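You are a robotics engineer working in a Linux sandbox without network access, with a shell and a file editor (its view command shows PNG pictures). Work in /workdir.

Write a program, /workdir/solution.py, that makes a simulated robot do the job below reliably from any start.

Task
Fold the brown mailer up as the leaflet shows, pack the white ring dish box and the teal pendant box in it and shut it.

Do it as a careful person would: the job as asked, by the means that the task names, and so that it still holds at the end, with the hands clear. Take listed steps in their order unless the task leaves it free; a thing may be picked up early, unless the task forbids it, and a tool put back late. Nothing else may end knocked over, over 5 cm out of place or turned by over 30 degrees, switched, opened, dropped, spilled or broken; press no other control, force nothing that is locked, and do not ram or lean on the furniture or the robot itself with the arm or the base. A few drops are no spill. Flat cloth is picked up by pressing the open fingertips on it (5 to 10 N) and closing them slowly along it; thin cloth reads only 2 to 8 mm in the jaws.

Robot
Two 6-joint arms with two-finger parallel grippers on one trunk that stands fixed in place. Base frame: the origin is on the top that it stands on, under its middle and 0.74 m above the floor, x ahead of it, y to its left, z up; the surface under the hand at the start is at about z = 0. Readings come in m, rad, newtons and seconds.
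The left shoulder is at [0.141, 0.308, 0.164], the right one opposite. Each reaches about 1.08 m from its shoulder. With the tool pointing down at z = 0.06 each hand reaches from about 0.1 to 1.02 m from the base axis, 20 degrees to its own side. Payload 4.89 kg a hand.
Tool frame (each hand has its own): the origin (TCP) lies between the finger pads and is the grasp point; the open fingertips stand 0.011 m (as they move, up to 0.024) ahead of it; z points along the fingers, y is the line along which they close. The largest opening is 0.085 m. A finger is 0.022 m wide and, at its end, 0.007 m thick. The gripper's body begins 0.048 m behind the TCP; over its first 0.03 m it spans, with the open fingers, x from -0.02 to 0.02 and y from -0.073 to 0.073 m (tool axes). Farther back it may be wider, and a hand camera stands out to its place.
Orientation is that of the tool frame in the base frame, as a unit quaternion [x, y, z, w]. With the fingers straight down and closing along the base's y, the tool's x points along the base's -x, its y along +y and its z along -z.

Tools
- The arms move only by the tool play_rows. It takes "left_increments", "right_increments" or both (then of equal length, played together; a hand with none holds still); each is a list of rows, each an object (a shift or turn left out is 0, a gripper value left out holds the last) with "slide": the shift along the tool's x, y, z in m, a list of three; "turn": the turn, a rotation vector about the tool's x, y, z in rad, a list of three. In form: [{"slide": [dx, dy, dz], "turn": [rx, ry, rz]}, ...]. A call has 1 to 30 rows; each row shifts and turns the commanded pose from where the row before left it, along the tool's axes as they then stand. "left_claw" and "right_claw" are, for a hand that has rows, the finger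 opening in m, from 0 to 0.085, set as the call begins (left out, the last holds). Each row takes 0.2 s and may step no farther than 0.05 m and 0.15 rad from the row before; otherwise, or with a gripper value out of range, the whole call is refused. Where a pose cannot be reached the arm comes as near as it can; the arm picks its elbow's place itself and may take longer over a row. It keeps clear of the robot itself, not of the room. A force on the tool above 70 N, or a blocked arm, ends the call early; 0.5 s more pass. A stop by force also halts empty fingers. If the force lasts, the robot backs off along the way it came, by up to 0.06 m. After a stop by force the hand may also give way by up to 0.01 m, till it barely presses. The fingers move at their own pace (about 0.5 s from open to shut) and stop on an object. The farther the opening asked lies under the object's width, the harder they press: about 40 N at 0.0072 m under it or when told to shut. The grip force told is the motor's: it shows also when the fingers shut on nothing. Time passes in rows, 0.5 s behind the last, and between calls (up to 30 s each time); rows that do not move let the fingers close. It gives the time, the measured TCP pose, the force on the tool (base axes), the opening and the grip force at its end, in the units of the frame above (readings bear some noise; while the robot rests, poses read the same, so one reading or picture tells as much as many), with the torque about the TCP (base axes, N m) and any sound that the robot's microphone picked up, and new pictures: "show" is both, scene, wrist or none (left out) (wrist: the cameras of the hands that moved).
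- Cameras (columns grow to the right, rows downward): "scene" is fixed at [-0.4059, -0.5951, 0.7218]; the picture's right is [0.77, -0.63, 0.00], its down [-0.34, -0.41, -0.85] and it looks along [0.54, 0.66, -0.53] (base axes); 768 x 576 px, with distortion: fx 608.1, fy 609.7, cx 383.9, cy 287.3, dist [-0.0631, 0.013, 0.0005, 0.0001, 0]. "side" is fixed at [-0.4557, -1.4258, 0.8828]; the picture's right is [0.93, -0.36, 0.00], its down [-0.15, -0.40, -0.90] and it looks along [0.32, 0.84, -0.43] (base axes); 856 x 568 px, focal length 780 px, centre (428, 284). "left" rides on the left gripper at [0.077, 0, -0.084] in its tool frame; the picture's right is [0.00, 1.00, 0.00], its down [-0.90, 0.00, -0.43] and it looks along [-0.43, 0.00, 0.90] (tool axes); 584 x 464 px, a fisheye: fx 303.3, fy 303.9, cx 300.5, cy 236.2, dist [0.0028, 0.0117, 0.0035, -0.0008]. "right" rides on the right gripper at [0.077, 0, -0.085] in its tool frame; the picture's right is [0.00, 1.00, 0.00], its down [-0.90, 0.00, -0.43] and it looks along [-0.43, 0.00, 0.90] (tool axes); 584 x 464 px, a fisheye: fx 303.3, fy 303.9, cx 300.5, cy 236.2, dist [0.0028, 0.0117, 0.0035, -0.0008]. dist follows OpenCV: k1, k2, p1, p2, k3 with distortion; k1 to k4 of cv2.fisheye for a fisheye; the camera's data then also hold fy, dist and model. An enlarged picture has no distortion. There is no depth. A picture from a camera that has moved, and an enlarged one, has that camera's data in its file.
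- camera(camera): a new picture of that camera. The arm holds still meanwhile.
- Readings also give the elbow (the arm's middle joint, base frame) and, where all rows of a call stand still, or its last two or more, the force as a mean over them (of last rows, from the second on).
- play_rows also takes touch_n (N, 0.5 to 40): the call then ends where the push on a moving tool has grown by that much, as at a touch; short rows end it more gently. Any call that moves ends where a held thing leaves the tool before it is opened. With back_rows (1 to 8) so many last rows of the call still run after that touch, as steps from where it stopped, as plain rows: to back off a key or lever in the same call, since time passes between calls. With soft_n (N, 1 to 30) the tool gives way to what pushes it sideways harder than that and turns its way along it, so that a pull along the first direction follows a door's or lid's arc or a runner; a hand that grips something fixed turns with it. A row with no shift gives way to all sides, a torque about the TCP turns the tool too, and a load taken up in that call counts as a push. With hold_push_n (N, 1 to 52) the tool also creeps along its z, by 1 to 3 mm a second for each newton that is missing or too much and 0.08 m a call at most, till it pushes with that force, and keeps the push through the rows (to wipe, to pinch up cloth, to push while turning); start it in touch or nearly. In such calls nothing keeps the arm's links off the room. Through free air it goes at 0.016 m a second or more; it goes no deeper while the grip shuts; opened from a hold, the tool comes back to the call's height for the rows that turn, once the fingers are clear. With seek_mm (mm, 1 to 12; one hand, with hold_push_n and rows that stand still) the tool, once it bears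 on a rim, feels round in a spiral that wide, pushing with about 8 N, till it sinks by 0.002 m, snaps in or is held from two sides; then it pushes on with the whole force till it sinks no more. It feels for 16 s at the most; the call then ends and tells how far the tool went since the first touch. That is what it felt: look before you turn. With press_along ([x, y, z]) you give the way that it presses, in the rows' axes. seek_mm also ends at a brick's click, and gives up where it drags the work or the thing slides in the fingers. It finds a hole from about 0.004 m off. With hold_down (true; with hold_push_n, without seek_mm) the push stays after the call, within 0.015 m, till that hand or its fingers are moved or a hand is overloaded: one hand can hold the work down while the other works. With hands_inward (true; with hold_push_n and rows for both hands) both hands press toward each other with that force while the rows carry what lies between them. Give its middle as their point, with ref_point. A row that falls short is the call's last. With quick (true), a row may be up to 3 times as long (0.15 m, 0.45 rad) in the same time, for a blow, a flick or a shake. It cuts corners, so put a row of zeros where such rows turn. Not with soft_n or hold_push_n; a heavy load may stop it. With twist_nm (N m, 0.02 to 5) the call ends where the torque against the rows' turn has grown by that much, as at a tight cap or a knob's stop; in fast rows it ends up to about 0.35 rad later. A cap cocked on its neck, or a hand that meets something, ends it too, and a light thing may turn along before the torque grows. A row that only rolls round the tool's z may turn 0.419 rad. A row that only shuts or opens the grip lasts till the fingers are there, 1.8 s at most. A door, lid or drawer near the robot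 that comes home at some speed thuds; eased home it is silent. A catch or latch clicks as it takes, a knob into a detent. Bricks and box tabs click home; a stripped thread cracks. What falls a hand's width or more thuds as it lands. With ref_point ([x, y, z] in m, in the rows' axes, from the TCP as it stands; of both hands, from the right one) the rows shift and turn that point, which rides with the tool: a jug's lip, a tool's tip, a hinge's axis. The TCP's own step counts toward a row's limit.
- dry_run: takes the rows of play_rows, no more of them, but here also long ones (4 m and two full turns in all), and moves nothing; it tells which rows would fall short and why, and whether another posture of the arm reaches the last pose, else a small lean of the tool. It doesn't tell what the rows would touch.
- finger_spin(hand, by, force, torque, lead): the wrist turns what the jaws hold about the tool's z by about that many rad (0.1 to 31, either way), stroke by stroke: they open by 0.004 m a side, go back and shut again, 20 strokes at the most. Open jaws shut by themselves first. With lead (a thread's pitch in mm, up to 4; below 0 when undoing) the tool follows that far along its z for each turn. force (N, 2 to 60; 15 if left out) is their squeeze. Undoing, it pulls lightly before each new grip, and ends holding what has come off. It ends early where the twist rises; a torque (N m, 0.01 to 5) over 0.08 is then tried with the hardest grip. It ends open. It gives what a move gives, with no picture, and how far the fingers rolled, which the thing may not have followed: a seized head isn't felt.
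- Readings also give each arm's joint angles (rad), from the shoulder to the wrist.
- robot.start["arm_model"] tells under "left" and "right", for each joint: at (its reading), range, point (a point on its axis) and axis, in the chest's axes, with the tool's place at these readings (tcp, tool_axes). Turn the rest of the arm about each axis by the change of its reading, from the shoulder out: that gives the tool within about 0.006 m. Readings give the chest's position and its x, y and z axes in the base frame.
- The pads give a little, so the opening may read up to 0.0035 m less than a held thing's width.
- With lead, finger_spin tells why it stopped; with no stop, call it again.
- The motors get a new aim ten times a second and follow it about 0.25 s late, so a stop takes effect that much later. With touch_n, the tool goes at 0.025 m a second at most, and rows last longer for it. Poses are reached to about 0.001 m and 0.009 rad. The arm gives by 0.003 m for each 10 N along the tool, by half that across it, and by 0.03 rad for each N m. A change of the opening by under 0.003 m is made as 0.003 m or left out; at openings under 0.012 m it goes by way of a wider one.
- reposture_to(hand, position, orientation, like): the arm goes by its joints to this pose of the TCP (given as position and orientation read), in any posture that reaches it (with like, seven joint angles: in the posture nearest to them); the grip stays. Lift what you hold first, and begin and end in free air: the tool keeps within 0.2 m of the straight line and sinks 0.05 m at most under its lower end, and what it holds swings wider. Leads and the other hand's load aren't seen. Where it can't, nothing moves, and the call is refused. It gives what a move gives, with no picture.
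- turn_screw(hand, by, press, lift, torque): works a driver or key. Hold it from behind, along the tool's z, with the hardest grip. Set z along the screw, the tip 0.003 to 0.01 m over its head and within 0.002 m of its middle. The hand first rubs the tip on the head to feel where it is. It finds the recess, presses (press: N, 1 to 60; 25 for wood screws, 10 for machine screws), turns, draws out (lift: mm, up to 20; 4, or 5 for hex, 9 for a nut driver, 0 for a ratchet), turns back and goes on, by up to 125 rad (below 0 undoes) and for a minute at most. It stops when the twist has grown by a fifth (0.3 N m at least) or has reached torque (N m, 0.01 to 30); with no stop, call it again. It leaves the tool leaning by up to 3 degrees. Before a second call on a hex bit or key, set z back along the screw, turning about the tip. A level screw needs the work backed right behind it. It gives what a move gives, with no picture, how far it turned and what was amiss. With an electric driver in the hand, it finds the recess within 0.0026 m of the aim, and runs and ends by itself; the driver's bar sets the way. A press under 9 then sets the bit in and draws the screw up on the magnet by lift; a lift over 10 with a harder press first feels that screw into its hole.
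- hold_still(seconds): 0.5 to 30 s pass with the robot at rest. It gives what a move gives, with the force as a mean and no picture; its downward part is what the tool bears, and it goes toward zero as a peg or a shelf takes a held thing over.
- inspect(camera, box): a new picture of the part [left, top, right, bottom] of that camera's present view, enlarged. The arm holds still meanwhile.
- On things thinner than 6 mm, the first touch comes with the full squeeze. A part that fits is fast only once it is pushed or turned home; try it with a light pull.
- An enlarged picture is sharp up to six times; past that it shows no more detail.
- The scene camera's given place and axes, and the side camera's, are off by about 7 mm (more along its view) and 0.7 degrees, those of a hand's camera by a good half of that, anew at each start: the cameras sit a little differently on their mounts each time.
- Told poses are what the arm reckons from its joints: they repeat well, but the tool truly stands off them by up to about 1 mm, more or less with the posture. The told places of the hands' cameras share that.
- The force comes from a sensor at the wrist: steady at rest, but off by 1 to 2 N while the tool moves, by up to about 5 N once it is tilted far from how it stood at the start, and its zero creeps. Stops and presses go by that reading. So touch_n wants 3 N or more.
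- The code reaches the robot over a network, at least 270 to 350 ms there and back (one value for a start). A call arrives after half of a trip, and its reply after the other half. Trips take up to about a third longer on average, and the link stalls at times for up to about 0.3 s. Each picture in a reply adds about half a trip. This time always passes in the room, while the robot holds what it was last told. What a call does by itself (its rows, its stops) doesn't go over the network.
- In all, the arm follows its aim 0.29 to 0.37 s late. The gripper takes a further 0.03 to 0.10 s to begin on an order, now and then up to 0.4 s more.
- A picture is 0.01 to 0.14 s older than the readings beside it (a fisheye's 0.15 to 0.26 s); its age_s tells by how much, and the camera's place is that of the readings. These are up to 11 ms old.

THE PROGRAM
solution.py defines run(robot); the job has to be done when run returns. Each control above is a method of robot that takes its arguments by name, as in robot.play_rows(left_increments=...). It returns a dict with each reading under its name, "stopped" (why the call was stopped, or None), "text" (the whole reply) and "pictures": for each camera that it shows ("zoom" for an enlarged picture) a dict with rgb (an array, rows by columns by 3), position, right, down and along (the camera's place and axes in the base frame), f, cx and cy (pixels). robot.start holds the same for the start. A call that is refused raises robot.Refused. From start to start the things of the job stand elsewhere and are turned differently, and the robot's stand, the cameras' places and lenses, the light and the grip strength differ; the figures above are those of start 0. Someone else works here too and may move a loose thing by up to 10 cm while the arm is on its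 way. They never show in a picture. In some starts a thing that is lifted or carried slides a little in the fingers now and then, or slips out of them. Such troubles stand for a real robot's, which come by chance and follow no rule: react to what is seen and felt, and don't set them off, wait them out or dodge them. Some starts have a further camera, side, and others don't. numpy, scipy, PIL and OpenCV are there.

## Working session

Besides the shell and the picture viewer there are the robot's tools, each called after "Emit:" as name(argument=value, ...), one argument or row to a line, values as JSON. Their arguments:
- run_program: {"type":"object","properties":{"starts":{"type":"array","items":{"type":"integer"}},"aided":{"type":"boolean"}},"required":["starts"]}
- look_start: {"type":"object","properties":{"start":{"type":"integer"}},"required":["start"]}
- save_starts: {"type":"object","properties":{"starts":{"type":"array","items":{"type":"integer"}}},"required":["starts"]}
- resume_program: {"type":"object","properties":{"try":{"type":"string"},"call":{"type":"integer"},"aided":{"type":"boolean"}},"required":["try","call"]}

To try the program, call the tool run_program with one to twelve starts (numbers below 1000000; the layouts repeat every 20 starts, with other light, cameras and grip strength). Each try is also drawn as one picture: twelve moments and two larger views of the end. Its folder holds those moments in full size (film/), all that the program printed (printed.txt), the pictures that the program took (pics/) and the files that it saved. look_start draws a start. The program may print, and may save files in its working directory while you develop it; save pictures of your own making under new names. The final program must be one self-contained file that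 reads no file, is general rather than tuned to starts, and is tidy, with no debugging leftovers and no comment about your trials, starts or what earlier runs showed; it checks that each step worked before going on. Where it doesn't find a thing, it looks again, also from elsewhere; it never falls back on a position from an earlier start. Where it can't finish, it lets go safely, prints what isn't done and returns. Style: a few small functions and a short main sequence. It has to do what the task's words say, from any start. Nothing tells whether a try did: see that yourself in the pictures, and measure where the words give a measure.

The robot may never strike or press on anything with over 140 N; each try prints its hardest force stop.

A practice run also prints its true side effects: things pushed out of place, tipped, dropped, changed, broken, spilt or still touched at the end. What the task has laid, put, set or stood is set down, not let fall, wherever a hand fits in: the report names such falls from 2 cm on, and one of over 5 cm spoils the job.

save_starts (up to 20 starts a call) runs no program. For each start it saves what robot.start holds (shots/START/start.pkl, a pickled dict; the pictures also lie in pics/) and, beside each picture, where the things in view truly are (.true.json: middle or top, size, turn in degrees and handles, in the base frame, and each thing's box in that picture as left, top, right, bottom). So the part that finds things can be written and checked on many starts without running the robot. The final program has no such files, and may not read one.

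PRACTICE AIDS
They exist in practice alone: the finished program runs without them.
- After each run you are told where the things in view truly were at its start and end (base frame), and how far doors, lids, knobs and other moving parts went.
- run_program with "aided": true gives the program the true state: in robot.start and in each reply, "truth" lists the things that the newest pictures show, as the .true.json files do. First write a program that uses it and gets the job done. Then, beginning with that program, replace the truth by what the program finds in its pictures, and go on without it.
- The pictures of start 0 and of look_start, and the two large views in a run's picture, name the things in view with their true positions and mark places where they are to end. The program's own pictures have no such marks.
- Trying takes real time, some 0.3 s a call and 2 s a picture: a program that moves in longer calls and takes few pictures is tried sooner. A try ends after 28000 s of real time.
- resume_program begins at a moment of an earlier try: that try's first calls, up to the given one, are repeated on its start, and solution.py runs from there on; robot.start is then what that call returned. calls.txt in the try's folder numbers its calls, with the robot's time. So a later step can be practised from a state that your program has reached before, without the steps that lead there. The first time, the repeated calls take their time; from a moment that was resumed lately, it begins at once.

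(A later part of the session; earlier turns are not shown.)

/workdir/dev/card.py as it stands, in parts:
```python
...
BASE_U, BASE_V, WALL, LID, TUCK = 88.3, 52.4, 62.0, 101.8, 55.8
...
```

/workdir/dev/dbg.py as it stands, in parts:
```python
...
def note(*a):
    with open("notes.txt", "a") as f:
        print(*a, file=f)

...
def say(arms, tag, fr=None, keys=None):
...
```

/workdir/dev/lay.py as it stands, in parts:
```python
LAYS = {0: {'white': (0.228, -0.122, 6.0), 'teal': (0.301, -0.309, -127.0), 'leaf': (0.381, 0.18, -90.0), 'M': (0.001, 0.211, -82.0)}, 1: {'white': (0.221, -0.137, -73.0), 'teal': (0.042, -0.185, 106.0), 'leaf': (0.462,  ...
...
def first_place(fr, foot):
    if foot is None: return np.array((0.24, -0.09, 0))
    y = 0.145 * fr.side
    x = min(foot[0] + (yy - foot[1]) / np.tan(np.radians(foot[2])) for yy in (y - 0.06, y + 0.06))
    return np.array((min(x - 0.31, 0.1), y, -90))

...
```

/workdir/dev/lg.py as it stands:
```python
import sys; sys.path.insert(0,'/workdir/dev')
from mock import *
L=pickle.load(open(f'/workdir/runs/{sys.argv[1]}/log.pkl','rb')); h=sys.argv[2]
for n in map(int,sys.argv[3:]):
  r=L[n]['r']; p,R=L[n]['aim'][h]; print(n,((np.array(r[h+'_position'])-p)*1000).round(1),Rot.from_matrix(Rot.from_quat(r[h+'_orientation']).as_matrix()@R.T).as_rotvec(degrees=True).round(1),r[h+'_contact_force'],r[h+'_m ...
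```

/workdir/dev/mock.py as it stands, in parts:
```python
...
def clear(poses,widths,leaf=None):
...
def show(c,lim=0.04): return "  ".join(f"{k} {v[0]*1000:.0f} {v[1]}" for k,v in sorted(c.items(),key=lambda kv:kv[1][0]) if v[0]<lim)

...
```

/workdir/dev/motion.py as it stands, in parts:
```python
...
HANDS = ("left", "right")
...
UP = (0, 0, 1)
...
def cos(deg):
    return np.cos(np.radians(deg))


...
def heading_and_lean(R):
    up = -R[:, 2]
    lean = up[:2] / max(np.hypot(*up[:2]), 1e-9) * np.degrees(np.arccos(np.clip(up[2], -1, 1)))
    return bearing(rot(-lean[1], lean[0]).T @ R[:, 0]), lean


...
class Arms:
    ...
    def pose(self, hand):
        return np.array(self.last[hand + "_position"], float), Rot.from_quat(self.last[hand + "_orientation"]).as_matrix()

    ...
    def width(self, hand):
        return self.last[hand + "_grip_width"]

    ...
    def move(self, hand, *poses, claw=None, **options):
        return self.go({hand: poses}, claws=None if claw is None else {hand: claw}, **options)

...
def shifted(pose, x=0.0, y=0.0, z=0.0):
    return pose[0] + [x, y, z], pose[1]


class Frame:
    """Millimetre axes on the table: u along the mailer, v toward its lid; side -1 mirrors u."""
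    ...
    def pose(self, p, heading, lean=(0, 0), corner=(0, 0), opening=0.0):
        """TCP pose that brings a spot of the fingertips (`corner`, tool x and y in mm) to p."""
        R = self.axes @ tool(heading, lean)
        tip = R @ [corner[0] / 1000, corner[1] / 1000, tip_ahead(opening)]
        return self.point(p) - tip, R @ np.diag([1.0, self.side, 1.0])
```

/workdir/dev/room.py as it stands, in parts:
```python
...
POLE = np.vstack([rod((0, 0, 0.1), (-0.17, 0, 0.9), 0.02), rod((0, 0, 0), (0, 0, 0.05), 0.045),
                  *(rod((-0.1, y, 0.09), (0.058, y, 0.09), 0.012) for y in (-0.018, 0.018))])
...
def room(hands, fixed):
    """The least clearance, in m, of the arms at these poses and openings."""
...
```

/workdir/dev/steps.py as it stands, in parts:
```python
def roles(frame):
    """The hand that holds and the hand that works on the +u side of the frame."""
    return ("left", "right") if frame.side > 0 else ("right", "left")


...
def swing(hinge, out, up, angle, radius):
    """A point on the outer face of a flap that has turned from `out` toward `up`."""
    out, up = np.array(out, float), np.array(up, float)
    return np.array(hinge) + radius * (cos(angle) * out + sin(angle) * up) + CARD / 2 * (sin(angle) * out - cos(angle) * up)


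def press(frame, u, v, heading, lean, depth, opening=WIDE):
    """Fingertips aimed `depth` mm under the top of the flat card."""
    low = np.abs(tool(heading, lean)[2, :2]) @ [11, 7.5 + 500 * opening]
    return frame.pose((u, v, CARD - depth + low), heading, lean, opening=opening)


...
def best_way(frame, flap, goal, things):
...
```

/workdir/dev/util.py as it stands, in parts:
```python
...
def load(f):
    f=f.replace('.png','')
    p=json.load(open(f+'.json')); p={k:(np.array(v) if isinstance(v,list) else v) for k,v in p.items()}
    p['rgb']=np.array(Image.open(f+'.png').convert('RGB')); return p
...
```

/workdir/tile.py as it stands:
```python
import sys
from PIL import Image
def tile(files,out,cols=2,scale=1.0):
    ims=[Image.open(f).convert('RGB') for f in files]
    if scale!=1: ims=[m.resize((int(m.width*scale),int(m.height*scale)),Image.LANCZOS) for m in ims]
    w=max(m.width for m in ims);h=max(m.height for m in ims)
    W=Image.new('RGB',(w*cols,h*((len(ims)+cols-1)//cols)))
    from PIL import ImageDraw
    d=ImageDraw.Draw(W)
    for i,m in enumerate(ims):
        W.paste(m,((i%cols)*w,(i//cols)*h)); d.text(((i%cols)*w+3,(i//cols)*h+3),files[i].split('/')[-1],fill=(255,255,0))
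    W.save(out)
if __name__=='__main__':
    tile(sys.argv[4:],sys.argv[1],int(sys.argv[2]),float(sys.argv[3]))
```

```bash
cd /workdir && for s in 19 0 8; do echo == $s; cut -c1-230 runs/017_start$s/notes.txt; done; tail -3 runs/017_start0/calls.txt | cut -c1-300
```

```text
== 19
#3 gripped t=10.6 L[0 0 0]e0.4 R[0 0 2]e1.5 M=(0.109, 0.189, 0.002, -107.0, 0)
0.054 11.7
#9 gripped t=27.0 L[0 0 0]e0.4 R[0 0 2]e1.0 M=(0.109, 0.189, 0.002, -107.0, 0)
0.052 10.5
  STOPPED 10 stopped in row 5 (right hand): the held thing left the tool; the commanded pose is now the measured one
#10 failed t=28.8 L[0 0 0]e0.0 R[-1  0  0]e0.0 M=(0.109, 0.189, 0.002, -107.0, 0) stopped:stopped in row 5 (right hand): the held thing left the tool; the commanded pose is now the
== 0
#3 gripped t=12.2 L[0 0 0]e0.8 R[-1  0  0]e1.2 M=(0.001, 0.211, 0.002, -82.0, 0)
0.0539 22.9
#9 gripped t=26.3 L[0 0 0]e0.8 R[-1  0  0]e1.4 M=(0.001, 0.211, 0.002, -82.0, 0)
0.0521 19.6
  STOPPED 16 stopped in row 11 (right hand): the force on the tool passed its limit at 70 N (the readings are from after the stop); the commanded pose is now the measured one
#16 failed t=48.0 L[ 1 -1  0]e0.0 R[-4  0 -2]e0.0 M=(0.001, 0.211, 0.002, -82.0, 0) stopped:stopped in row 11 (right hand): the force on the tool passed its limit at 70 N (the readin stops so far:1, the hardest at 70 N
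== 8
#3 gripped t=11.9 L[0 0 0]e0.8 R[0 1 0]e1.2 M=(0.242, -0.167, 0.002, 91.0, 0)
0.0541 29.0
#9 gripped t=27.1 L[0 0 1]e1.2 R[0 1 0]e1.1 M=(0.242, -0.167, 0.002, 91.0, 0)
0.0518 24.9
#17 pressed t=54.2 L[0 0 0]e1.8 R[ 3  2 22]e7.0 M=(0.242, -0.167, 0.002, 91.0, 0)
#18 edge t=56.8 L[  1 -11   4]e4.1 R[ 3  2 22]e7.0 M=(0.242, -0.167, 0.002, 91.0, 0)
#19 arc t=60.4 L[ 1 -1  0]e2.0 R[ 2  3 21]e7.0 F=0.9 M=(0.242, -0.167, 0.002, 91.0, 0)
#20 pinched t=61.9 L[0 0 0]e1.8 R[ 2  2 22]e7.0 F=0.9 M=(0.242, -0.166, 0.002, 91.0, 0)
0.0
#23 dragged t=74.0 L[ 0 -2 -1]e1.2 R[-1 -1  0]e0.5 F=0.9 M=(0.242, -0.166, 0.002, 91.0, 0)
  want [ 0.24 -0.09  0.  ]
#25 failed t=86.2 L[1 0 0]e0.0 R[0 1 0]e0.0 M=(0.242, -0.166, 0.002, 91.0, 0) right hand out of reach, approached as far as the arm can:row 23 (row 23: the arm would meet the robot's body; short by 0.008 m and 0.0 rad)
14 37.6 s play_rows
15 44.8 s play_rows
16 48.0 s play_rows
```

View /workdir/runs/017_start0/film.png

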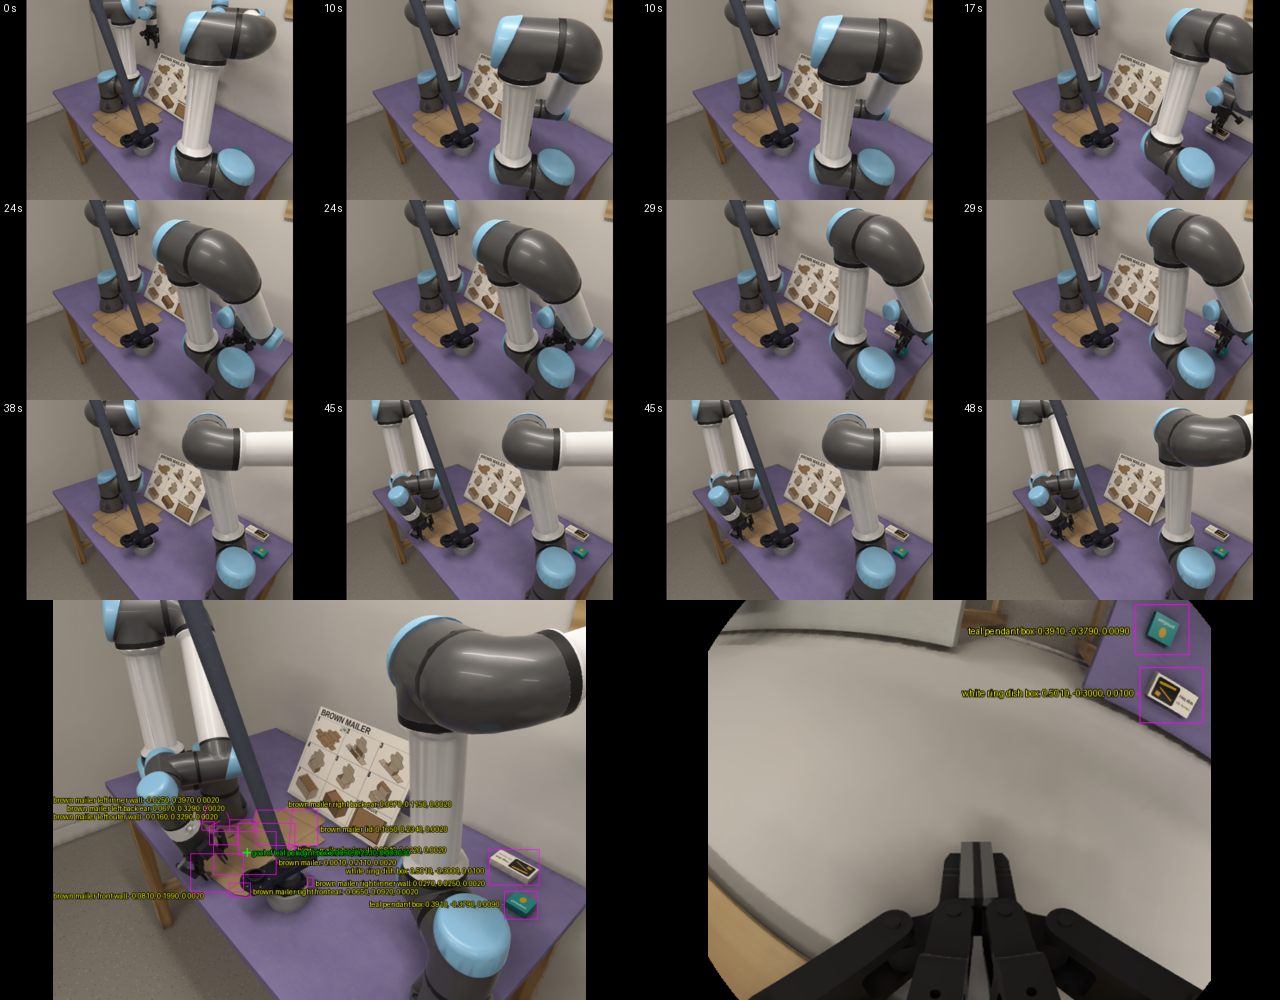

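```bash
cd /workdir && python3 dev/lg.py 017_start8 left 15 16 17 18 19 20; python3 - <<'EOF'
import sys; sys.path.insert(0,'/workdir/dev')
from mock import *
for t,n in (('017_start8',25),('017_start0',16),('017_start8',18)):
    r=pickle.load(open(f'/workdir/runs/{t}/log.pkl','rb'))[n]['r']
    P={h:(np.array(r[h+'_position']),Rot.from_quat(r[h+'_orientation']).as_matrix()) for h in HANDS}
    print({h:(p,heading_and_lean(R)) for h,(p,R) in P.items()}); print(show(clear(P,{h:r[h+'_grip_width'] for h in HANDS}),0.07), room({h:(P[h],r[h+'_grip_width']) for h in HANDS},POLE))
EOF
ls runs/017_start8/pics
```

```text
15 [-1.5  0.7 -1.4] [-0.1  0.1 -0.2] [0.5, -0.2, -0.1] [0.01, 0.08, 0.01] 0.0499 0.0
16 [-1.2  1.  -1.3] [-0.2  0.  -0.1] [0.4, -0.2, -0.1] [0.01, 0.06, 0.0] 0.0499 0.1
17 [-1.   1.  -1.2] [-0.2  0.  -0.1] [0.5, -0.3, 0.0] [0.03, 0.08, 0.01] 0.0499 0.0
18 [3.8 1.  1.2] [-0.2 -1.  -0.2] [11.0, -0.8, 4.4] [0.09, -0.22, -0.14] 0.0512 5.1
19 [-0.9  1.4 -1.2] [-0.1 -0.1 -0.1] [0.8, -0.5, -0.4] [0.04, 0.14, -0.02] 0.0499 0.0
20 [-0.8  1.3 -1. ] [-0.2  0.  -0.1] [0.5, -0.3, 0.2] [0.03, 0.07, 0.0] 0.0 33.5
{'left': (array([0.379, 0.621, 0.359]), (np.float64(180.0), array([-0.   , -0.115]))), 'right': (array([-0.014, -0.204,  0.044]), (np.float64(90.97384249562623), array([-6.97 , -0.059])))}
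000_left.json
000_left.png
000_right.json
000_right.png
000_scene.json
000_scene.png
000_side.json
000_side.png
024_right.json
024_right.png
032_left.json
032_left.pngTraceback (most recent call last):
  File "<stdin>", line 6, in <module>
  File "/workdir/dev/mock.py", line 77, in clear
    out['arms']=min(dist(cat(G['left'],S['left']),S['right']),dist(S['left'],G['right']),(d[j],G['left'][2][i[j]]+'/'+G['right'][2][2*j]))
                                                                                               ~~~~~~~~~~~~^^^^^^
IndexError: index 4709 is out of bounds for axis 0 with size 4709
```

View /workdir/runs/017_start8/film.png

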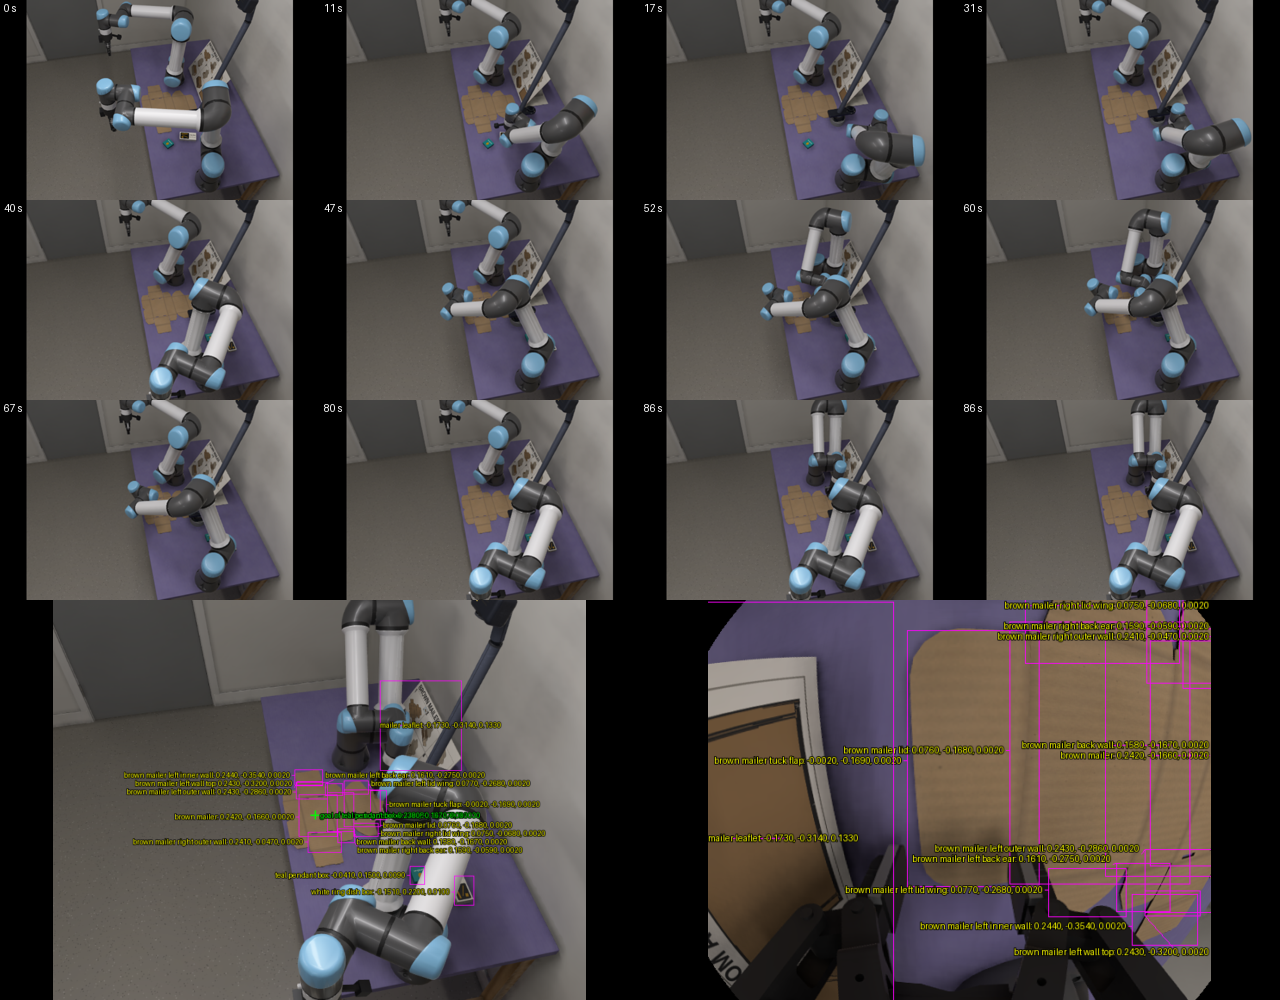

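```bash
cd /workdir && sed -i "s/G\['left'\]\[2\]\[i\[j\]\]/G['left'][2][min(i[j],len(G['left'][2])-1)]/" dev/mock.py && cat > dev/e10.py <<'EOF'

def main(arms, robot):
    fr = Frame(*LAYS[8]["M"], -1)
    first = first_place(fr, None)
    f, spot, edge, pinch = best_way(fr, "front", first, arms.fixed)[1]
    holder, worker = roles(f)
    note(spot, pinch)
    arms.move(holder, press(f, *spot, 14, 0), step=0.005)
    hinge = (spot[0], -BASE_V, 1.2); heading = pinch[1]
    for lean, pre in ((7, 6), (20, 6), (35, 6), (7, 9), (20, 9)):
        e = lambda a, r: f.pose(swing(hinge, (0, -1, 0), UP, a, r), heading, (0, -lean), (0, 25 * cos(heading)), 0.05)
        arms.move(worker, shifted(e(0, WALL + 7), z=0.005), e(0, WALL + 7), step=0.004); say(arms, f"{lean} {pre} beside", f)
        arms.move(worker, e(0, WALL - pre), step=0.004); say(arms, "edge", f)
        for a in (3, 6, 10, 14):
            arms.move(worker, e(a, WALL - pre)); say(arms, f"  {a}", f, ["F"])
        arms.move(worker, e(7, WALL - pre), e(2, WALL - pre), e(2, WALL + 7))
EOF
./mk -r 017_start8 17 motion card room cam dbg steps lay e10
```

```text
(no output)
```

Emit:
resume_program(
  try="017_start8",
  call=17,
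  aided=true,
)

```text
start 8: the program ran to its end; ended at 107 s after 36 calls; force stops 0; side effects: parcel is still touched; picture: runs/018_start8/film.png
truly, at the start (base frame, m): brown mailer middle [0.242, -0.167, 0.002], turned 91.0 degrees; white ring dish box middle [0.1, 0.116, 0.01], turned 164.0 degrees; brown mailer inside top [0.238, -0.167, 0.003], turned 91.0 degrees; teal pendant box middle [0.237, 0.143, 0.009], turned -63.0 degrees; brown mailer left front ear middle [0.325, -0.274, 0.002], turned to -0.0 degrees (shut 90.0, open 0.0); brown mailer left inner wall middle [0.244, -0.354, 0.002], turned to 0.0 degrees (shut 90.0, open 0.0)
truly, at the end (base frame, m): brown mailer middle [0.24, -0.165, 0.002], turned 90.0 degrees; white ring dish box middle [-0.151, 0.22, 0.01], turned -90.0 degrees; brown mailer inside top [0.236, -0.165, 0.003], turned 90.0 degrees; teal pendant box middle [-0.041, 0.15, 0.009], turned 0.0 degrees; brown mailer front wall middle [0.323, -0.165, 0.002], turned to 1.2 degrees (shut 90.0, open 0.0); brown mailer right back ear middle [0.157, -0.058, 0.002], turned to 0.1 degrees (shut 90.0, open 0.0); brown mailer right front ear middle [0.321, -0.057, 0.002], turned to -0.0 degrees (shut 90.0, open 0.0); brown mailer back wall middle [0.156, -0.166, 0.002], turned to 0.4 degrees (shut 90.0, open 0.0); brown mailer right outer wall middle [0.239, -0.046, 0.002], turned to 0.7 degrees (shut 90.0, open 0.0); brown mailer right wall top middle [0.239, -0.011, 0.002], turned to -0.0 degrees (shut 90.0, open 0.0); brown mailer right lid wing middle [0.074, -0.067, 0.002], turned to 0.0 degrees (shut 90.0, open 0.0); brown mailer lid middle [0.075, -0.166, 0.002], turned to -0.0 degrees (shut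 90.0, open 0.0); brown mailer right inner wall middle [0.239, 0.022, 0.003], turned to -0.0 degrees (shut 90.0, open 0.0); brown mailer left front ear middle [0.323, -0.273, 0.002], turned to -0.0 degrees (shut 90.0, open 0.0); brown mailer left back ear middle [0.159, -0.274, 0.002], turned to 0.0 degrees (shut 90.0, open 0.0); brown mailer left outer wall middle [0.241, -0.285, 0.002], turned to 0.2 degrees (shut 90.0, open 0.0)
truly, parts that move: brown mailer left front ear turns from 90 (shut) to 0 (open) degrees: -0 at the start, -0 to -0 on the way, -0 at the end; brown mailer left inner wall turns from 90 (shut) to 0 (open) degrees: 0 at the start, 0 to 0 on the way, 0 at the end; brown mailer right inner wall turns from 90 (shut) to 0 (open) degrees: 0 at the start, 0 to 0 on the way, -0 at the end; brown mailer right back ear turns from 90 (shut) to 0 (open) degrees: 0 at the start, 0 to 0.1 on the way, 0.1 at the end; brown mailer right lid wing turns from 90 (shut) to 0 (open) degrees: 0 at the start, 0 to 0 on the way, 0 at the end; brown mailer right wall top turns from 90 (shut) to 0 (open) degrees: 0 at the start, 0 to 0 on the way, -0 at the end; brown mailer right outer wall turns from 90 (shut) to 0 (open) degrees: -0 at the start, -0 to 0.7 on the way, 0.7 at the end; brown mailer right front ear turns from 90 (shut) to 0 (open) degrees: -0 at the start, -0 to -0 on the way, -0 at the end
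```

```bash
cd /workdir && cut -c1-150 $(./last)/notes.txt
```

```text
(-50, 39.6, 90, (-18, 14)) (array([-50.   , -61.635,  26.572]), 180, (0, -20))
#19 7 6 beside t=58.4 L[0 0 4]e1.0 R[ 6  3 35]e10.7 M=(0.242, -0.167, 0.002, 91.0, 0)
#20 edge t=60.2 L[  1 -13   0]e4.5 R[ 6  3 35]e10.7 M=(0.242, -0.167, 0.002, 91.0, 0)
#21   3 t=61.4 L[  1 -14   0]e4.5 R[ 5  4 35]e10.7 F=1.7
#22   6 t=62.5 L[  0 -13   0]e4.2 R[ 5  4 35]e10.7 F=3.9
#23   10 t=63.7 L[  0 -13   0]e4.2 R[ 5  5 35]e10.8 F=5.0
#24   14 t=64.9 L[ -2 -13   0]e4.5 R[ 5  5 35]e10.8 F=6.3
#26 20 6 beside t=68.5 L[ 0 -2  5]e1.6 R[ 4  5 34]e10.7 F=0.7 M=(0.241, -0.166, 0.002, 90.0, 0) row=0.7
#27 edge t=70.2 L[  1 -11   4]e4.4 R[ 4  4 34]e10.8 F=0.7 M=(0.241, -0.166, 0.002, 90.0, 0) row=0.7
#28   3 t=71.4 L[  0 -12   0]e3.8 R[ 4  5 34]e10.8 F=1.0
#29   6 t=72.6 L[  0 -11  -1]e3.8 R[ 4  5 34]e10.8 F=3.1
#30   10 t=73.8 L[  1 -11  -1]e4.0 R[ 4  5 34]e10.9 F=4.2
#31   14 t=75.0 L[  1 -13  -1]e4.1 R[ 3  5 35]e10.9 F=5.7
#33 35 6 beside t=78.5 L[ 0 -3  4]e1.7 R[ 3  5 34]e10.9 F=1.1 M=(0.241, -0.166, 0.002, 90.0, 0) row=0.7
#34 edge t=80.3 L[ 0 -9  7]e4.3 R[ 3  5 34]e11.0 F=0.7 M=(0.241, -0.166, 0.002, 90.0, 0) row=0.7
#35   3 t=81.5 L[  0 -11   0]e2.9 R[ 3  5 34]e11.0 F=0.7
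#36   6 t=82.7 L[  1 -12  -2]e3.2 R[ 2  5 34]e11.0 F=2.2
#37   10 t=83.9 L[  1 -12  -2]e3.3 R[ 2  5 34]e11.0 F=4.1
#38   14 t=85.1 L[  0 -12  -1]e3.4 R[ 2  6 34]e11.0 F=5.6
#40 7 9 beside t=88.8 L[-1  0  3]e1.6 R[ 2  5 34]e11.0 F=0.6 M=(0.241, -0.166, 0.002, 90.0, 0) row=0.7
#41 edge t=90.6 L[ -1 -19   0]e6.2 R[ 2  5 34]e11.0 F=0.6 M=(0.241, -0.165, 0.002, 90.0, 0) row=0.7
#42   3 t=91.8 L[ -1 -19   0]e5.9 R[ 2  6 34]e11.0 F=2.6
#43   6 t=93.0 L[ -1 -19   0]e5.7 R[ 1  7 34]e11.2 F=5.8
#44   10 t=94.2 L[ -2 -18   0]e5.3 R[ 1  8 34]e11.2 F=7.9
#45   14 t=95.4 L[ -2 -19   1]e5.2 R[ 1  8 34]e11.2 F=9.8
#47 20 9 beside t=98.9 L[ 0 -1  4]e1.5 R[ 1  8 34]e11.1 F=1.2 M=(0.24, -0.165, 0.002, 90.0, 0) row=0.7
#48 edge t=100.7 L[  1 -16   1]e5.3 R[ 1  7 34]e11.2 F=1.2 M=(0.24, -0.165, 0.002, 90.0, 0) row=0.7
#49   3 t=101.9 L[  1 -16  -1]e4.9 R[ 1  8 34]e11.2 F=2.0
#50   6 t=103.1 L[  1 -16  -1]e4.8 R[ 1  8 34]e11.3 F=4.0
#51   10 t=104.3 L[ -1 -16  -1]e5.0 R[ 0  8 34]e11.3 F=6.1
#52   14 t=105.5 L[ -1 -16   0]e5.3 R[ 0  9 34]e11.3 F=7.7
```

```bash
cd /workdir && cat > dev/e10.py <<'EOF'

def zs(arms):
    note("      ", {t["name"][13:]: (t["centre"][2], t.get("now")) for t in arms.robot.newest["truth"] if t["name"] in ("brown mailer", "brown mailer front wall", "brown mailer back wall")}, arms.width("left"), np.round(1000*(arms.pose("left")[0]-arms.aim["left"][0]),1))

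def main(arms, robot):
    fr = Frame(*LAYS[8]["M"], -1)
    first = first_place(fr, None)
    f, spot, edge, pinch = best_way(fr, "front", first, arms.fixed)[1]
    holder, worker = roles(f)
    arms.move(holder, press(f, *spot, 14, 0), step=0.005)
    hinge = (spot[0], -BASE_V, 1.2); heading = pinch[1]
    for lean, pre in ((20, 8),):
        e = lambda a, r: f.pose(swing(hinge, (0, -1, 0), UP, a, r), heading, (0, -lean), (0, 25 * cos(heading)), 0.05)
        arms.move(worker, shifted(e(0, WALL + 7), z=0.005), e(0, WALL + 7), step=0.004); say(arms, f"{lean} {pre} beside", f)
        arms.move(worker, e(0, WALL - pre), step=0.004); say(arms, "edge", f)
        for a in (5, 10, 15, 20, 25, 30, 36, 44, 52):
            arms.move(worker, e(a, WALL - pre), show="wrist" if a in (5, 15, 25, 44) else None); say(arms, f"  {a}", f); zs(arms)
EOF
./mk -r 017_start8 17 motion card room cam dbg steps lay e10
```

```text
(no output)
```

Emit:
resume_program(
  try="017_start8",
  call=17,
  aided=true,
)

```text
start 8: the program ran to its end; ended at 71 s after 12 calls; force stops 0; side effects: parcel is still touched; picture: runs/019_start8/film.png
truly, at the start (base frame, m): brown mailer middle [0.242, -0.167, 0.002], turned 91.0 degrees; white ring dish box middle [0.1, 0.116, 0.01], turned 164.0 degrees; brown mailer inside top [0.238, -0.167, 0.003], turned 91.0 degrees; teal pendant box middle [0.237, 0.143, 0.009], turned -63.0 degrees; brown mailer left front ear middle [0.325, -0.274, 0.002], turned to -0.0 degrees (shut 90.0, open 0.0); brown mailer left inner wall middle [0.244, -0.354, 0.002], turned to 0.0 degrees (shut 90.0, open 0.0)
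truly, at the end (base frame, m): brown mailer middle [0.242, -0.166, 0.002], turned 90.0 degrees; white ring dish box middle [-0.151, 0.22, 0.01], turned -90.0 degrees; brown mailer inside top [0.238, -0.166, 0.003], turned 90.0 degrees; teal pendant box middle [-0.041, 0.15, 0.009], turned 0.0 degrees; brown mailer right back ear middle [0.159, -0.059, 0.002], turned to 0.1 degrees (shut 90.0, open 0.0); brown mailer back wall middle [0.158, -0.167, 0.002], turned to 0.5 degrees (shut 90.0, open 0.0); brown mailer right outer wall middle [0.241, -0.047, 0.002], turned to 0.4 degrees (shut 90.0, open 0.0); brown mailer front wall middle [0.325, -0.165, 0.002], turned to -0.1 degrees (shut 90.0, open 0.0); brown mailer right front ear middle [0.323, -0.057, 0.002], turned to -0.0 degrees (shut 90.0, open 0.0); brown mailer right wall top middle [0.24, -0.012, 0.002], turned to -0.0 degrees (shut 90.0, open 0.0); brown mailer right lid wing middle [0.075, -0.068, 0.002], turned to -0.0 degrees (shut 90.0, open 0.0); brown mailer lid middle [0.076, -0.167, 0.002], turned to -0.0 degrees (shut 90.0, open 0.0); brown mailer right inner wall middle [0.24, 0.022, 0.002], turned to -0.0 degrees (shut 90.0, open 0.0); brown mailer left back ear middle [0.16, -0.275, 0.002], turned to 0.0 degrees (shut 90.0, open 0.0); brown mailer left front ear middle [0.325, -0.273, 0.002], turned to -0.0 degrees (shut 90.0, open 0.0); brown mailer left outer wall middle [0.243, -0.286, 0.002], turned to 0.0 degrees (shut 90.0, open 0.0)
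truly, parts that move: brown mailer left front ear turns from 90 (shut) to 0 (open) degrees: -0 at the start, -0 to -0 on the way, -0 at the end; brown mailer left inner wall turns from 90 (shut) to 0 (open) degrees: 0 at the start, 0 to 0 on the way, 0 at the end; brown mailer front wall turns from 90 (shut) to 0 (open) degrees: -0 at the start, -0.1 to 6.3 on the way, -0.1 at the end; brown mailer right back ear turns from 90 (shut) to 0 (open) degrees: 0 at the start, 0 to 0.1 on the way, 0.1 at the end; brown mailer right front ear turns from 90 (shut) to 0 (open) degrees: -0 at the start, -0 to -0 on the way, -0 at the end; brown mailer back wall turns from 90 (shut) to 0 (open) degrees: 0 at the start, 0 to 0.6 on the way, 0.5 at the end; brown mailer right outer wall turns from 90 (shut) to 0 (open) degrees: 0 at the start, 0 to 0.4 on the way, 0.4 at the end; brown mailer right wall top turns from 90 (shut) to 0 (open) degrees: -0 at the start, -0 to -0 on the way, -0 at the end
```

```bash
cd /workdir && cut -c1-190 $(./last)/notes.txt; python3 tile.py tmp/a.png 2 1 $(ls $(./last)/pics/*_left.png | tail -4)
```

```text
#19 20 8 beside t=57.9 L[-1 -2  5]e1.2 R[ 6  3 34]e10.7 M=(0.242, -0.167, 0.002, 91.0, 0)
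#20 edge t=59.7 L[  1 -15   1]e5.7 R[ 6  3 34]e10.7 M=(0.242, -0.167, 0.002, 91.0, 0)
#21   5 t=60.9 L[  1 -15  -1]e5.1 R[ 5  4 35]e10.7 F=2.7 M=(0.242, -0.166, 0.002, 91.0, 0)
       {'': (0.002, None), 'front wall': (0.003, 2.7), 'back wall': (0.002, 0.2)} 0.0518 [ 5.   1.2 -0.1]
#22   10 t=62.2 L[ -1 -15   0]e5.1 R[ 5  5 34]e10.7 B=0.6 F=6.3 M=(0.242, -0.166, 0.002, 91.0, 1)
       {'': (0.002, None), 'front wall': (0.006, 6.3), 'back wall': (0.002, 0.6)} 0.0518 [4.9 1.4 0. ]
#23   15 t=63.4 L[ 0 -1  0]e2.2 R[ 5  5 34]e10.7 M=(0.241, -0.166, 0.002, 90.0, 0)
       {'': (0.002, None), 'front wall': (0.002, -0.1), 'back wall': (0.002, 0.5)} 0.0499 [-0.8  0.7 -1.9]
#24   20 t=64.8 L[ 0 -1 -1]e2.0 R[ 5  5 35]e10.7 M=(0.241, -0.166, 0.002, 90.0, 0)
       {'': (0.002, None), 'front wall': (0.002, -0.1), 'back wall': (0.002, 0.5)} 0.0499 [-0.2  1.1 -1.6]
#25   25 t=66.0 L[ 1 -1 -1]e1.8 R[ 4  4 35]e10.7 M=(0.241, -0.166, 0.002, 90.0, 0)
       {'': (0.002, None), 'front wall': (0.002, -0.1), 'back wall': (0.002, 0.5)} 0.0499 [-0.5  1.5 -0.8]
#26   30 t=67.4 L[ 1  0 -1]e1.6 R[ 4  4 34]e10.7 M=(0.242, -0.166, 0.002, 90.0, 0)
       {'': (0.002, None), 'front wall': (0.002, -0.1), 'back wall': (0.002, 0.5)} 0.0499 [-0.6  0.8 -1.2]
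#27   36 t=68.5 L[ 0 -1  0]e1.3 R[ 4  4 34]e10.7 M=(0.242, -0.166, 0.002, 90.0, 0)
       {'': (0.002, None), 'back wall': (0.002, 0.5), 'front wall': (0.002, -0.1)} 0.0499 [-0.5  0.9 -0.8]
#28   44 t=69.7 L[ 1 -1 -1]e1.9 R[ 4  4 34]e10.7 M=(0.242, -0.166, 0.002, 90.0, 0)
       {'': (0.002, None), 'back wall': (0.002, 0.5), 'front wall': (0.002, -0.1)} 0.0499 [-0.3  1.2 -1.5]
#29   52 t=71.1 L[ 0 -1 -1]e2.1 R[ 4  4 34]e10.7 M=(0.242, -0.166, 0.002, 90.0, 0)
       {'': (0.002, None), 'back wall': (0.002, 0.5), 'front wall': (0.002, -0.1)} 0.0499 [-0.8  1.2 -1.6]
```

View /workdir/tmp/a.png

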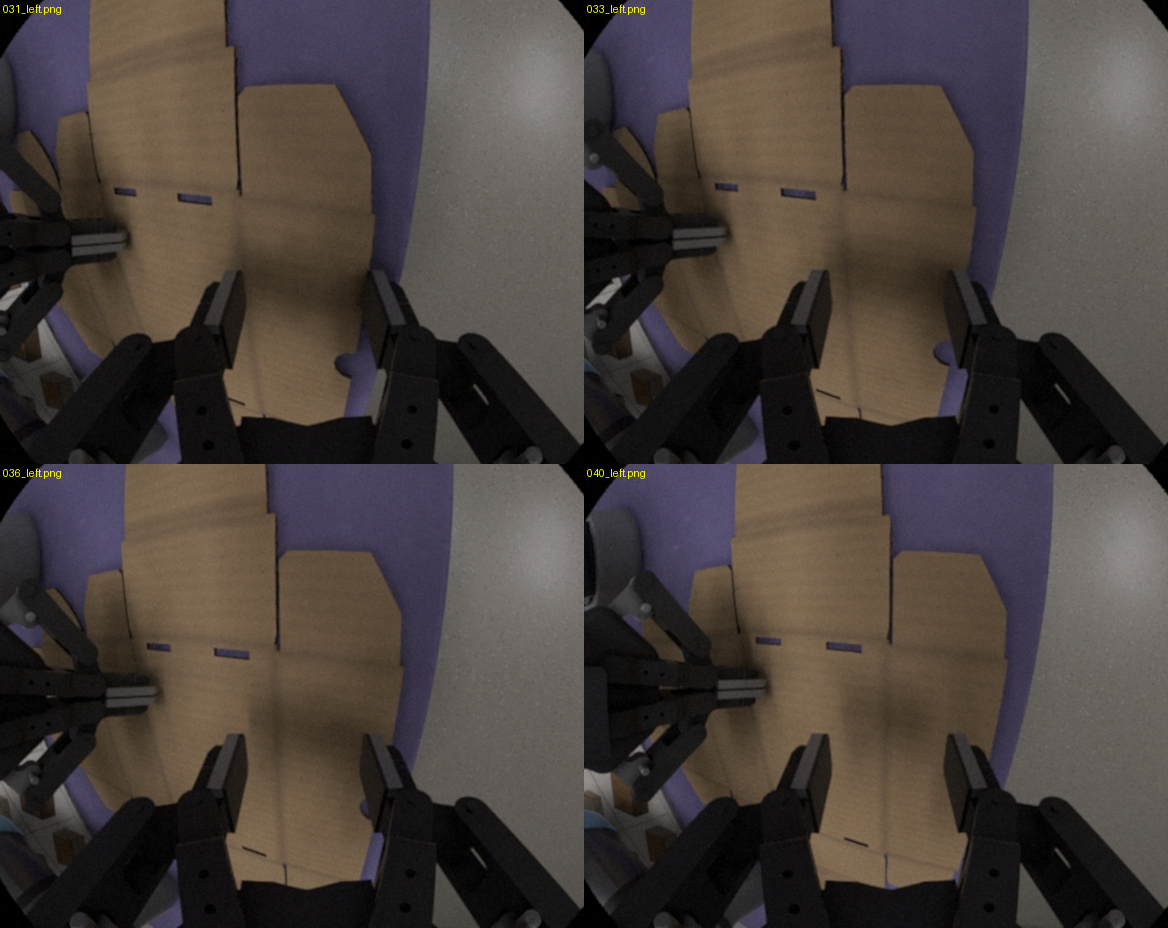

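```bash
cd /workdir && sed -i 's/for lean, pre in ((20, 8),):/for lean, pre in ((1, 8),):/; s/show="wrist" if a in (5, 15, 25, 44) else None/show="wrist" if a == 5 else None/' dev/e10.py && ./mk -r 017_start8 17 motion card room cam dbg steps lay e10
```

```text
(no output)
```

Emit:
resume_program(
  try="017_start8",
  call=17,
  aided=true,
)

```text
start 8: the program ran to its end; ended at 63 s after 4 calls; force stops 0; side effects: parcel is still touched; parcel front is still touched; picture: runs/020_start8/film.png
truly, at the start (base frame, m): brown mailer middle [0.242, -0.167, 0.002], turned 91.0 degrees; white ring dish box middle [0.1, 0.116, 0.01], turned 164.0 degrees; brown mailer inside top [0.238, -0.167, 0.003], turned 91.0 degrees; teal pendant box middle [0.237, 0.143, 0.009], turned -63.0 degrees; brown mailer left front ear middle [0.325, -0.274, 0.002], turned to -0.0 degrees (shut 90.0, open 0.0); brown mailer left inner wall middle [0.244, -0.354, 0.002], turned to 0.0 degrees (shut 90.0, open 0.0)
truly, at the end (base frame, m): brown mailer middle [0.24, -0.166, 0.002], turned 90.0 degrees; brown mailer inside top [0.235, -0.166, 0.003], turned 90.0 degrees; teal pendant box middle [-0.041, 0.15, 0.009], turned 0.0 degrees; brown mailer front wall middle [0.323, -0.166, 0.004], turned to 3.0 degrees (shut 90.0, open 0.0); brown mailer right front ear middle [0.321, -0.058, 0.004], turned to 0.0 degrees (shut 90.0, open 0.0); brown mailer right back ear middle [0.157, -0.059, 0.002], turned to 0.1 degrees (shut 90.0, open 0.0); brown mailer back wall middle [0.156, -0.167, 0.002], turned to 0.5 degrees (shut 90.0, open 0.0); brown mailer right outer wall middle [0.239, -0.047, 0.002], turned to 0.1 degrees (shut 90.0, open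 0.0); brown mailer right wall top middle [0.239, -0.012, 0.002], turned to -0.0 degrees (shut 90.0, open 0.0); brown mailer right lid wing middle [0.073, -0.067, 0.002], turned to 0.0 degrees (shut 90.0, open 0.0); brown mailer lid middle [0.074, -0.167, 0.002], turned to 0.0 degrees (shut 90.0, open 0.0); brown mailer right inner wall middle [0.239, 0.021, 0.002], turned to -0.0 degrees (shut 90.0, open 0.0); brown mailer left front ear middle [0.322, -0.274, 0.004], turned to -0.0 degrees (shut 90.0, open 0.0); brown mailer left back ear middle [0.158, -0.275, 0.002], turned to 0.0 degrees (shut 90.0, open 0.0); brown mailer left outer wall middle [0.24, -0.286, 0.002], turned to 0.0 degrees (shut 90.0, open 0.0); brown mailer left lid wing middle [0.074, -0.267, 0.002], turned to -0.0 degrees (shut 90.0, open 0.0)
truly, parts that move: brown mailer left front ear turns from 90 (shut) to 0 (open) degrees: -0 at the start, -0 to -0 on the way, -0 at the end; brown mailer left inner wall turns from 90 (shut) to 0 (open) degrees: 0 at the start, 0 to 0 on the way, 0 at the end; brown mailer front wall turns from 90 (shut) to 0 (open) degrees: -0 at the start, -0 to 3.1 on the way, 3 at the end; brown mailer right back ear turns from 90 (shut) to 0 (open) degrees: 0 at the start, 0 to 0.1 on the way, 0.1 at the end; brown mailer right front ear turns from 90 (shut) to 0 (open) degrees: -0 at the start, -0 to -0 on the way, 0 at the end; brown mailer back wall turns from 90 (shut) to 0 (open) degrees: 0 at the start, 0 to 0.5 on the way, 0.5 at the end; brown mailer right outer wall turns from 90 (shut) to 0 (open) degrees: 0 at the start, 0 to 0.1 on the way, 0.1 at the end; brown mailer right wall top turns from 90 (shut) to 0 (open) degrees: -0 at the start, -0 to -0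 on the way, -0 at the end
FAILED stopped in row 1 (left hand): the held thing left the tool; the commanded pose is now the measured one
```

```bash
cd /workdir && cut -c1-190 $(./last)/notes.txt
```

```text
#19 1 8 beside t=58.5 L[-2 -1  6]e2.1 R[ 6  3 34]e10.7 M=(0.242, -0.167, 0.002, 90.0, 0)
#20 edge t=60.9 L[ -1 -20   2]e6.8 R[ 5  5 35]e10.8 F=0.9 M=(0.241, -0.167, 0.002, 90.0, 0)
  STOPPED 21 stopped in row 1 (left hand): the held thing left the tool; the commanded pose is now the measured one
#21 failed t=62.6 L[1 1 0]e0.0 R[-2  2  3]e0.0 F=3.1 M=(0.24, -0.166, 0.002, 90.0, 1) stopped:stopped in row 1 (left hand): the held thing left the tool; the commanded pose is now the 
```

```bash
cd /workdir && sed -i 's/for lean, pre in ((1, 8),):/for lean, pre in ((6, 8),):/' dev/e10.py && ./mk -r 017_start8 17 motion card room cam dbg steps lay e10
```

```text
(no output)
```

Emit:
resume_program(
  try="017_start8",
  call=17,
  aided=true,
)

```text
start 8: the program ran to its end; ended at 71 s after 12 calls; force stops 0; side effects: parcel is still touched; parcel front is still touched; picture: runs/021_start8/film.png
truly, at the start (base frame, m): brown mailer middle [0.242, -0.167, 0.002], turned 91.0 degrees; white ring dish box middle [0.1, 0.116, 0.01], turned 164.0 degrees; brown mailer inside top [0.238, -0.167, 0.003], turned 91.0 degrees; teal pendant box middle [0.237, 0.143, 0.009], turned -63.0 degrees; brown mailer left front ear middle [0.325, -0.274, 0.002], turned to -0.0 degrees (shut 90.0, open 0.0); brown mailer left inner wall middle [0.244, -0.354, 0.002], turned to 0.0 degrees (shut 90.0, open 0.0)
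truly, at the end (base frame, m): brown mailer middle [0.24, -0.166, 0.002], turned 90.0 degrees; brown mailer inside top [0.236, -0.166, 0.003], turned 90.0 degrees; teal pendant box middle [-0.041, 0.15, 0.009], turned 0.0 degrees; brown mailer right back ear middle [0.158, -0.059, 0.002], turned to 0.2 degrees (shut 90.0, open 0.0); brown mailer front wall middle [0.313, -0.166, 0.024], turned to 48.2 degrees (shut 90.0, open 0.0); brown mailer right front ear middle [0.312, -0.058, 0.024], turned to -0.0 degrees (shut 90.0, open 0.0); brown mailer back wall middle [0.157, -0.167, 0.002], turned to 0.4 degrees (shut 90.0, open 0.0); brown mailer right outer wall middle [0.24, -0.047, 0.002], turned to 0.9 degrees (shut 90.0, open 0.0); brown mailer right wall top middle [0.24, -0.012, 0.003], turned to -0.0 degrees (shut 90.0, open 0.0); brown mailer right lid wing middle [0.074, -0.067, 0.002], turned to 0.0 degrees (shut 90.0, open 0.0); brown mailer lid middle [0.075, -0.167, 0.002], turned to -0.0 degrees (shut 90.0, open 0.0); brown mailer right inner wall middle [0.239, 0.021, 0.003], turned to -0.0 degrees (shut 90.0, open 0.0); brown mailer left front ear middle [0.313, -0.274, 0.024], turned to -0.0 degrees (shut 90.0, open 0.0); brown mailer left back ear middle [0.159, -0.275, 0.002], turned to 0.0 degrees (shut 90.0, open 0.0); brown mailer left outer wall middle [0.241, -0.286, 0.002], turned to 0.3 degrees (shut 90.0, open 0.0); brown mailer left lid wing middle [0.075, -0.267, 0.002], turned to -0.0 degrees (shut 90.0, open 0.0)
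truly, parts that move: brown mailer left front ear turns from 90 (shut) to 0 (open) degrees: -0 at the start, -0 to -0 on the way, -0 at the end; brown mailer left inner wall turns from 90 (shut) to 0 (open) degrees: 0 at the start, 0 to 0 on the way, 0 at the end; brown mailer front wall turns from 90 (shut) to 0 (open) degrees: -0 at the start, -0 to 48.2 on the way, 48.2 at the end; brown mailer right back ear turns from 90 (shut) to 0 (open) degrees: 0 at the start, 0 to 0.2 on the way, 0.2 at the end; brown mailer right front ear turns from 90 (shut) to 0 (open) degrees: -0 at the start, -0 to -0 on the way, -0 at the end; brown mailer back wall turns from 90 (shut) to 0 (open) degrees: 0 at the start, 0 to 3.1 on the way, 0.4 at the end; brown mailer right outer wall turns from 90 (shut) to 0 (open) degrees: 0 at the start, 0 to 0.9 on the way, 0.9 at the end; brown mailer right wall top turns from 90 (shut) to 0 (open) degrees: -0 at the start, -0 to -0 on the way, -0 at the end
```

```bash
cd /workdir && cut -c1-190 $(./last)/notes.txt
```

```text
#19 6 8 beside t=58.2 L[0 0 4]e1.0 R[ 6  3 35]e10.7 M=(0.242, -0.167, 0.002, 91.0, 0)
#20 edge t=60.0 L[ -1 -17   0]e6.1 R[ 5  4 35]e10.7 M=(0.242, -0.167, 0.002, 90.0, 0)
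#21   5 t=61.2 L[  0 -16   0]e5.8 R[ 5  5 35]e10.9 F=4.0 M=(0.241, -0.166, 0.002, 91.0, 0)
       {'': (0.002, None), 'front wall': (0.004, 4.0), 'back wall': (0.002, 0.2)} 0.0518 [ 5.5  1.6 -0.1]
#22   10 t=62.5 L[  0 -16   0]e5.3 R[ 4  6 35]e10.9 B=0.8 F=6.9 M=(0.241, -0.166, 0.002, 90.0, 1)
       {'': (0.002, None), 'front wall': (0.007, 6.9), 'back wall': (0.002, 0.8)} 0.0518 [5.2 1.2 0.1]
#23   15 t=63.7 L[  0 -16   0]e5.3 R[ 4  6 35]e11.1 B=1.8 F=9.2 M=(0.241, -0.166, 0.003, 90.0, 2)
       {'': (0.003, None), 'front wall': (0.011, 9.2), 'back wall': (0.002, 1.8)} 0.0518 [5.1 1.1 0.6]
#24   20 t=64.9 L[ -2 -17   1]e5.3 R[ 4  7 35]e11.0 B=2.4 F=12.2 M=(0.241, -0.166, 0.004, 90.0, 2) row=0.7
       {'': (0.004, None), 'front wall': (0.014, 12.2), 'back wall': (0.002, 2.4)} 0.0518 [5.1 1.  0.9]
#25   25 t=66.1 L[ -2 -18   1]e5.9 R[ 4  7 35]e11.0 B=3.1 F=14.9 M=(0.24, -0.166, 0.004, 90.0, 3) row=0.9
       {'': (0.004, None), 'front wall': (0.016, 14.9), 'back wall': (0.002, 3.1)} 0.0518 [5.7 0.9 1.1]
#26   30 t=67.3 L[ -1 -14   2]e4.5 R[ 4  7 35]e10.9 F=27.4 M=(0.24, -0.166, 0.002, 90.0, 0) row=0.9
       {'': (0.002, None), 'front wall': (0.016, 27.4), 'back wall': (0.002, 0.5)} 0.0515 [4.2 1.  1.2]
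#27   36 t=68.4 L[  0 -13   4]e4.4 R[ 3  7 35]e10.9 F=32.8 M=(0.24, -0.166, 0.002, 90.0, 0) row=0.9
       {'': (0.002, None), 'front wall': (0.018, 32.8), 'back wall': (0.002, 0.4)} 0.0515 [4.2 1.1 1. ]
#28   44 t=69.6 L[ -2 -13   5]e4.6 R[ 4  7 34]e10.9 F=40.3 M=(0.24, -0.166, 0.002, 90.0, 0) row=0.9
       {'': (0.002, None), 'front wall': (0.021, 40.3), 'back wall': (0.002, 0.4)} 0.0515 [4.1 1.2 1.9]
#29   52 t=70.8 L[ -1 -12   7]e4.7 R[ 3  7 35]e10.9 F=48.1 M=(0.24, -0.166, 0.002, 90.0, 0) row=0.9
       {'': (0.002, None), 'front wall': (0.024, 48.1), 'back wall': (0.002, 0.4)} 0.0515 [3.6 1.2 2.8]
```

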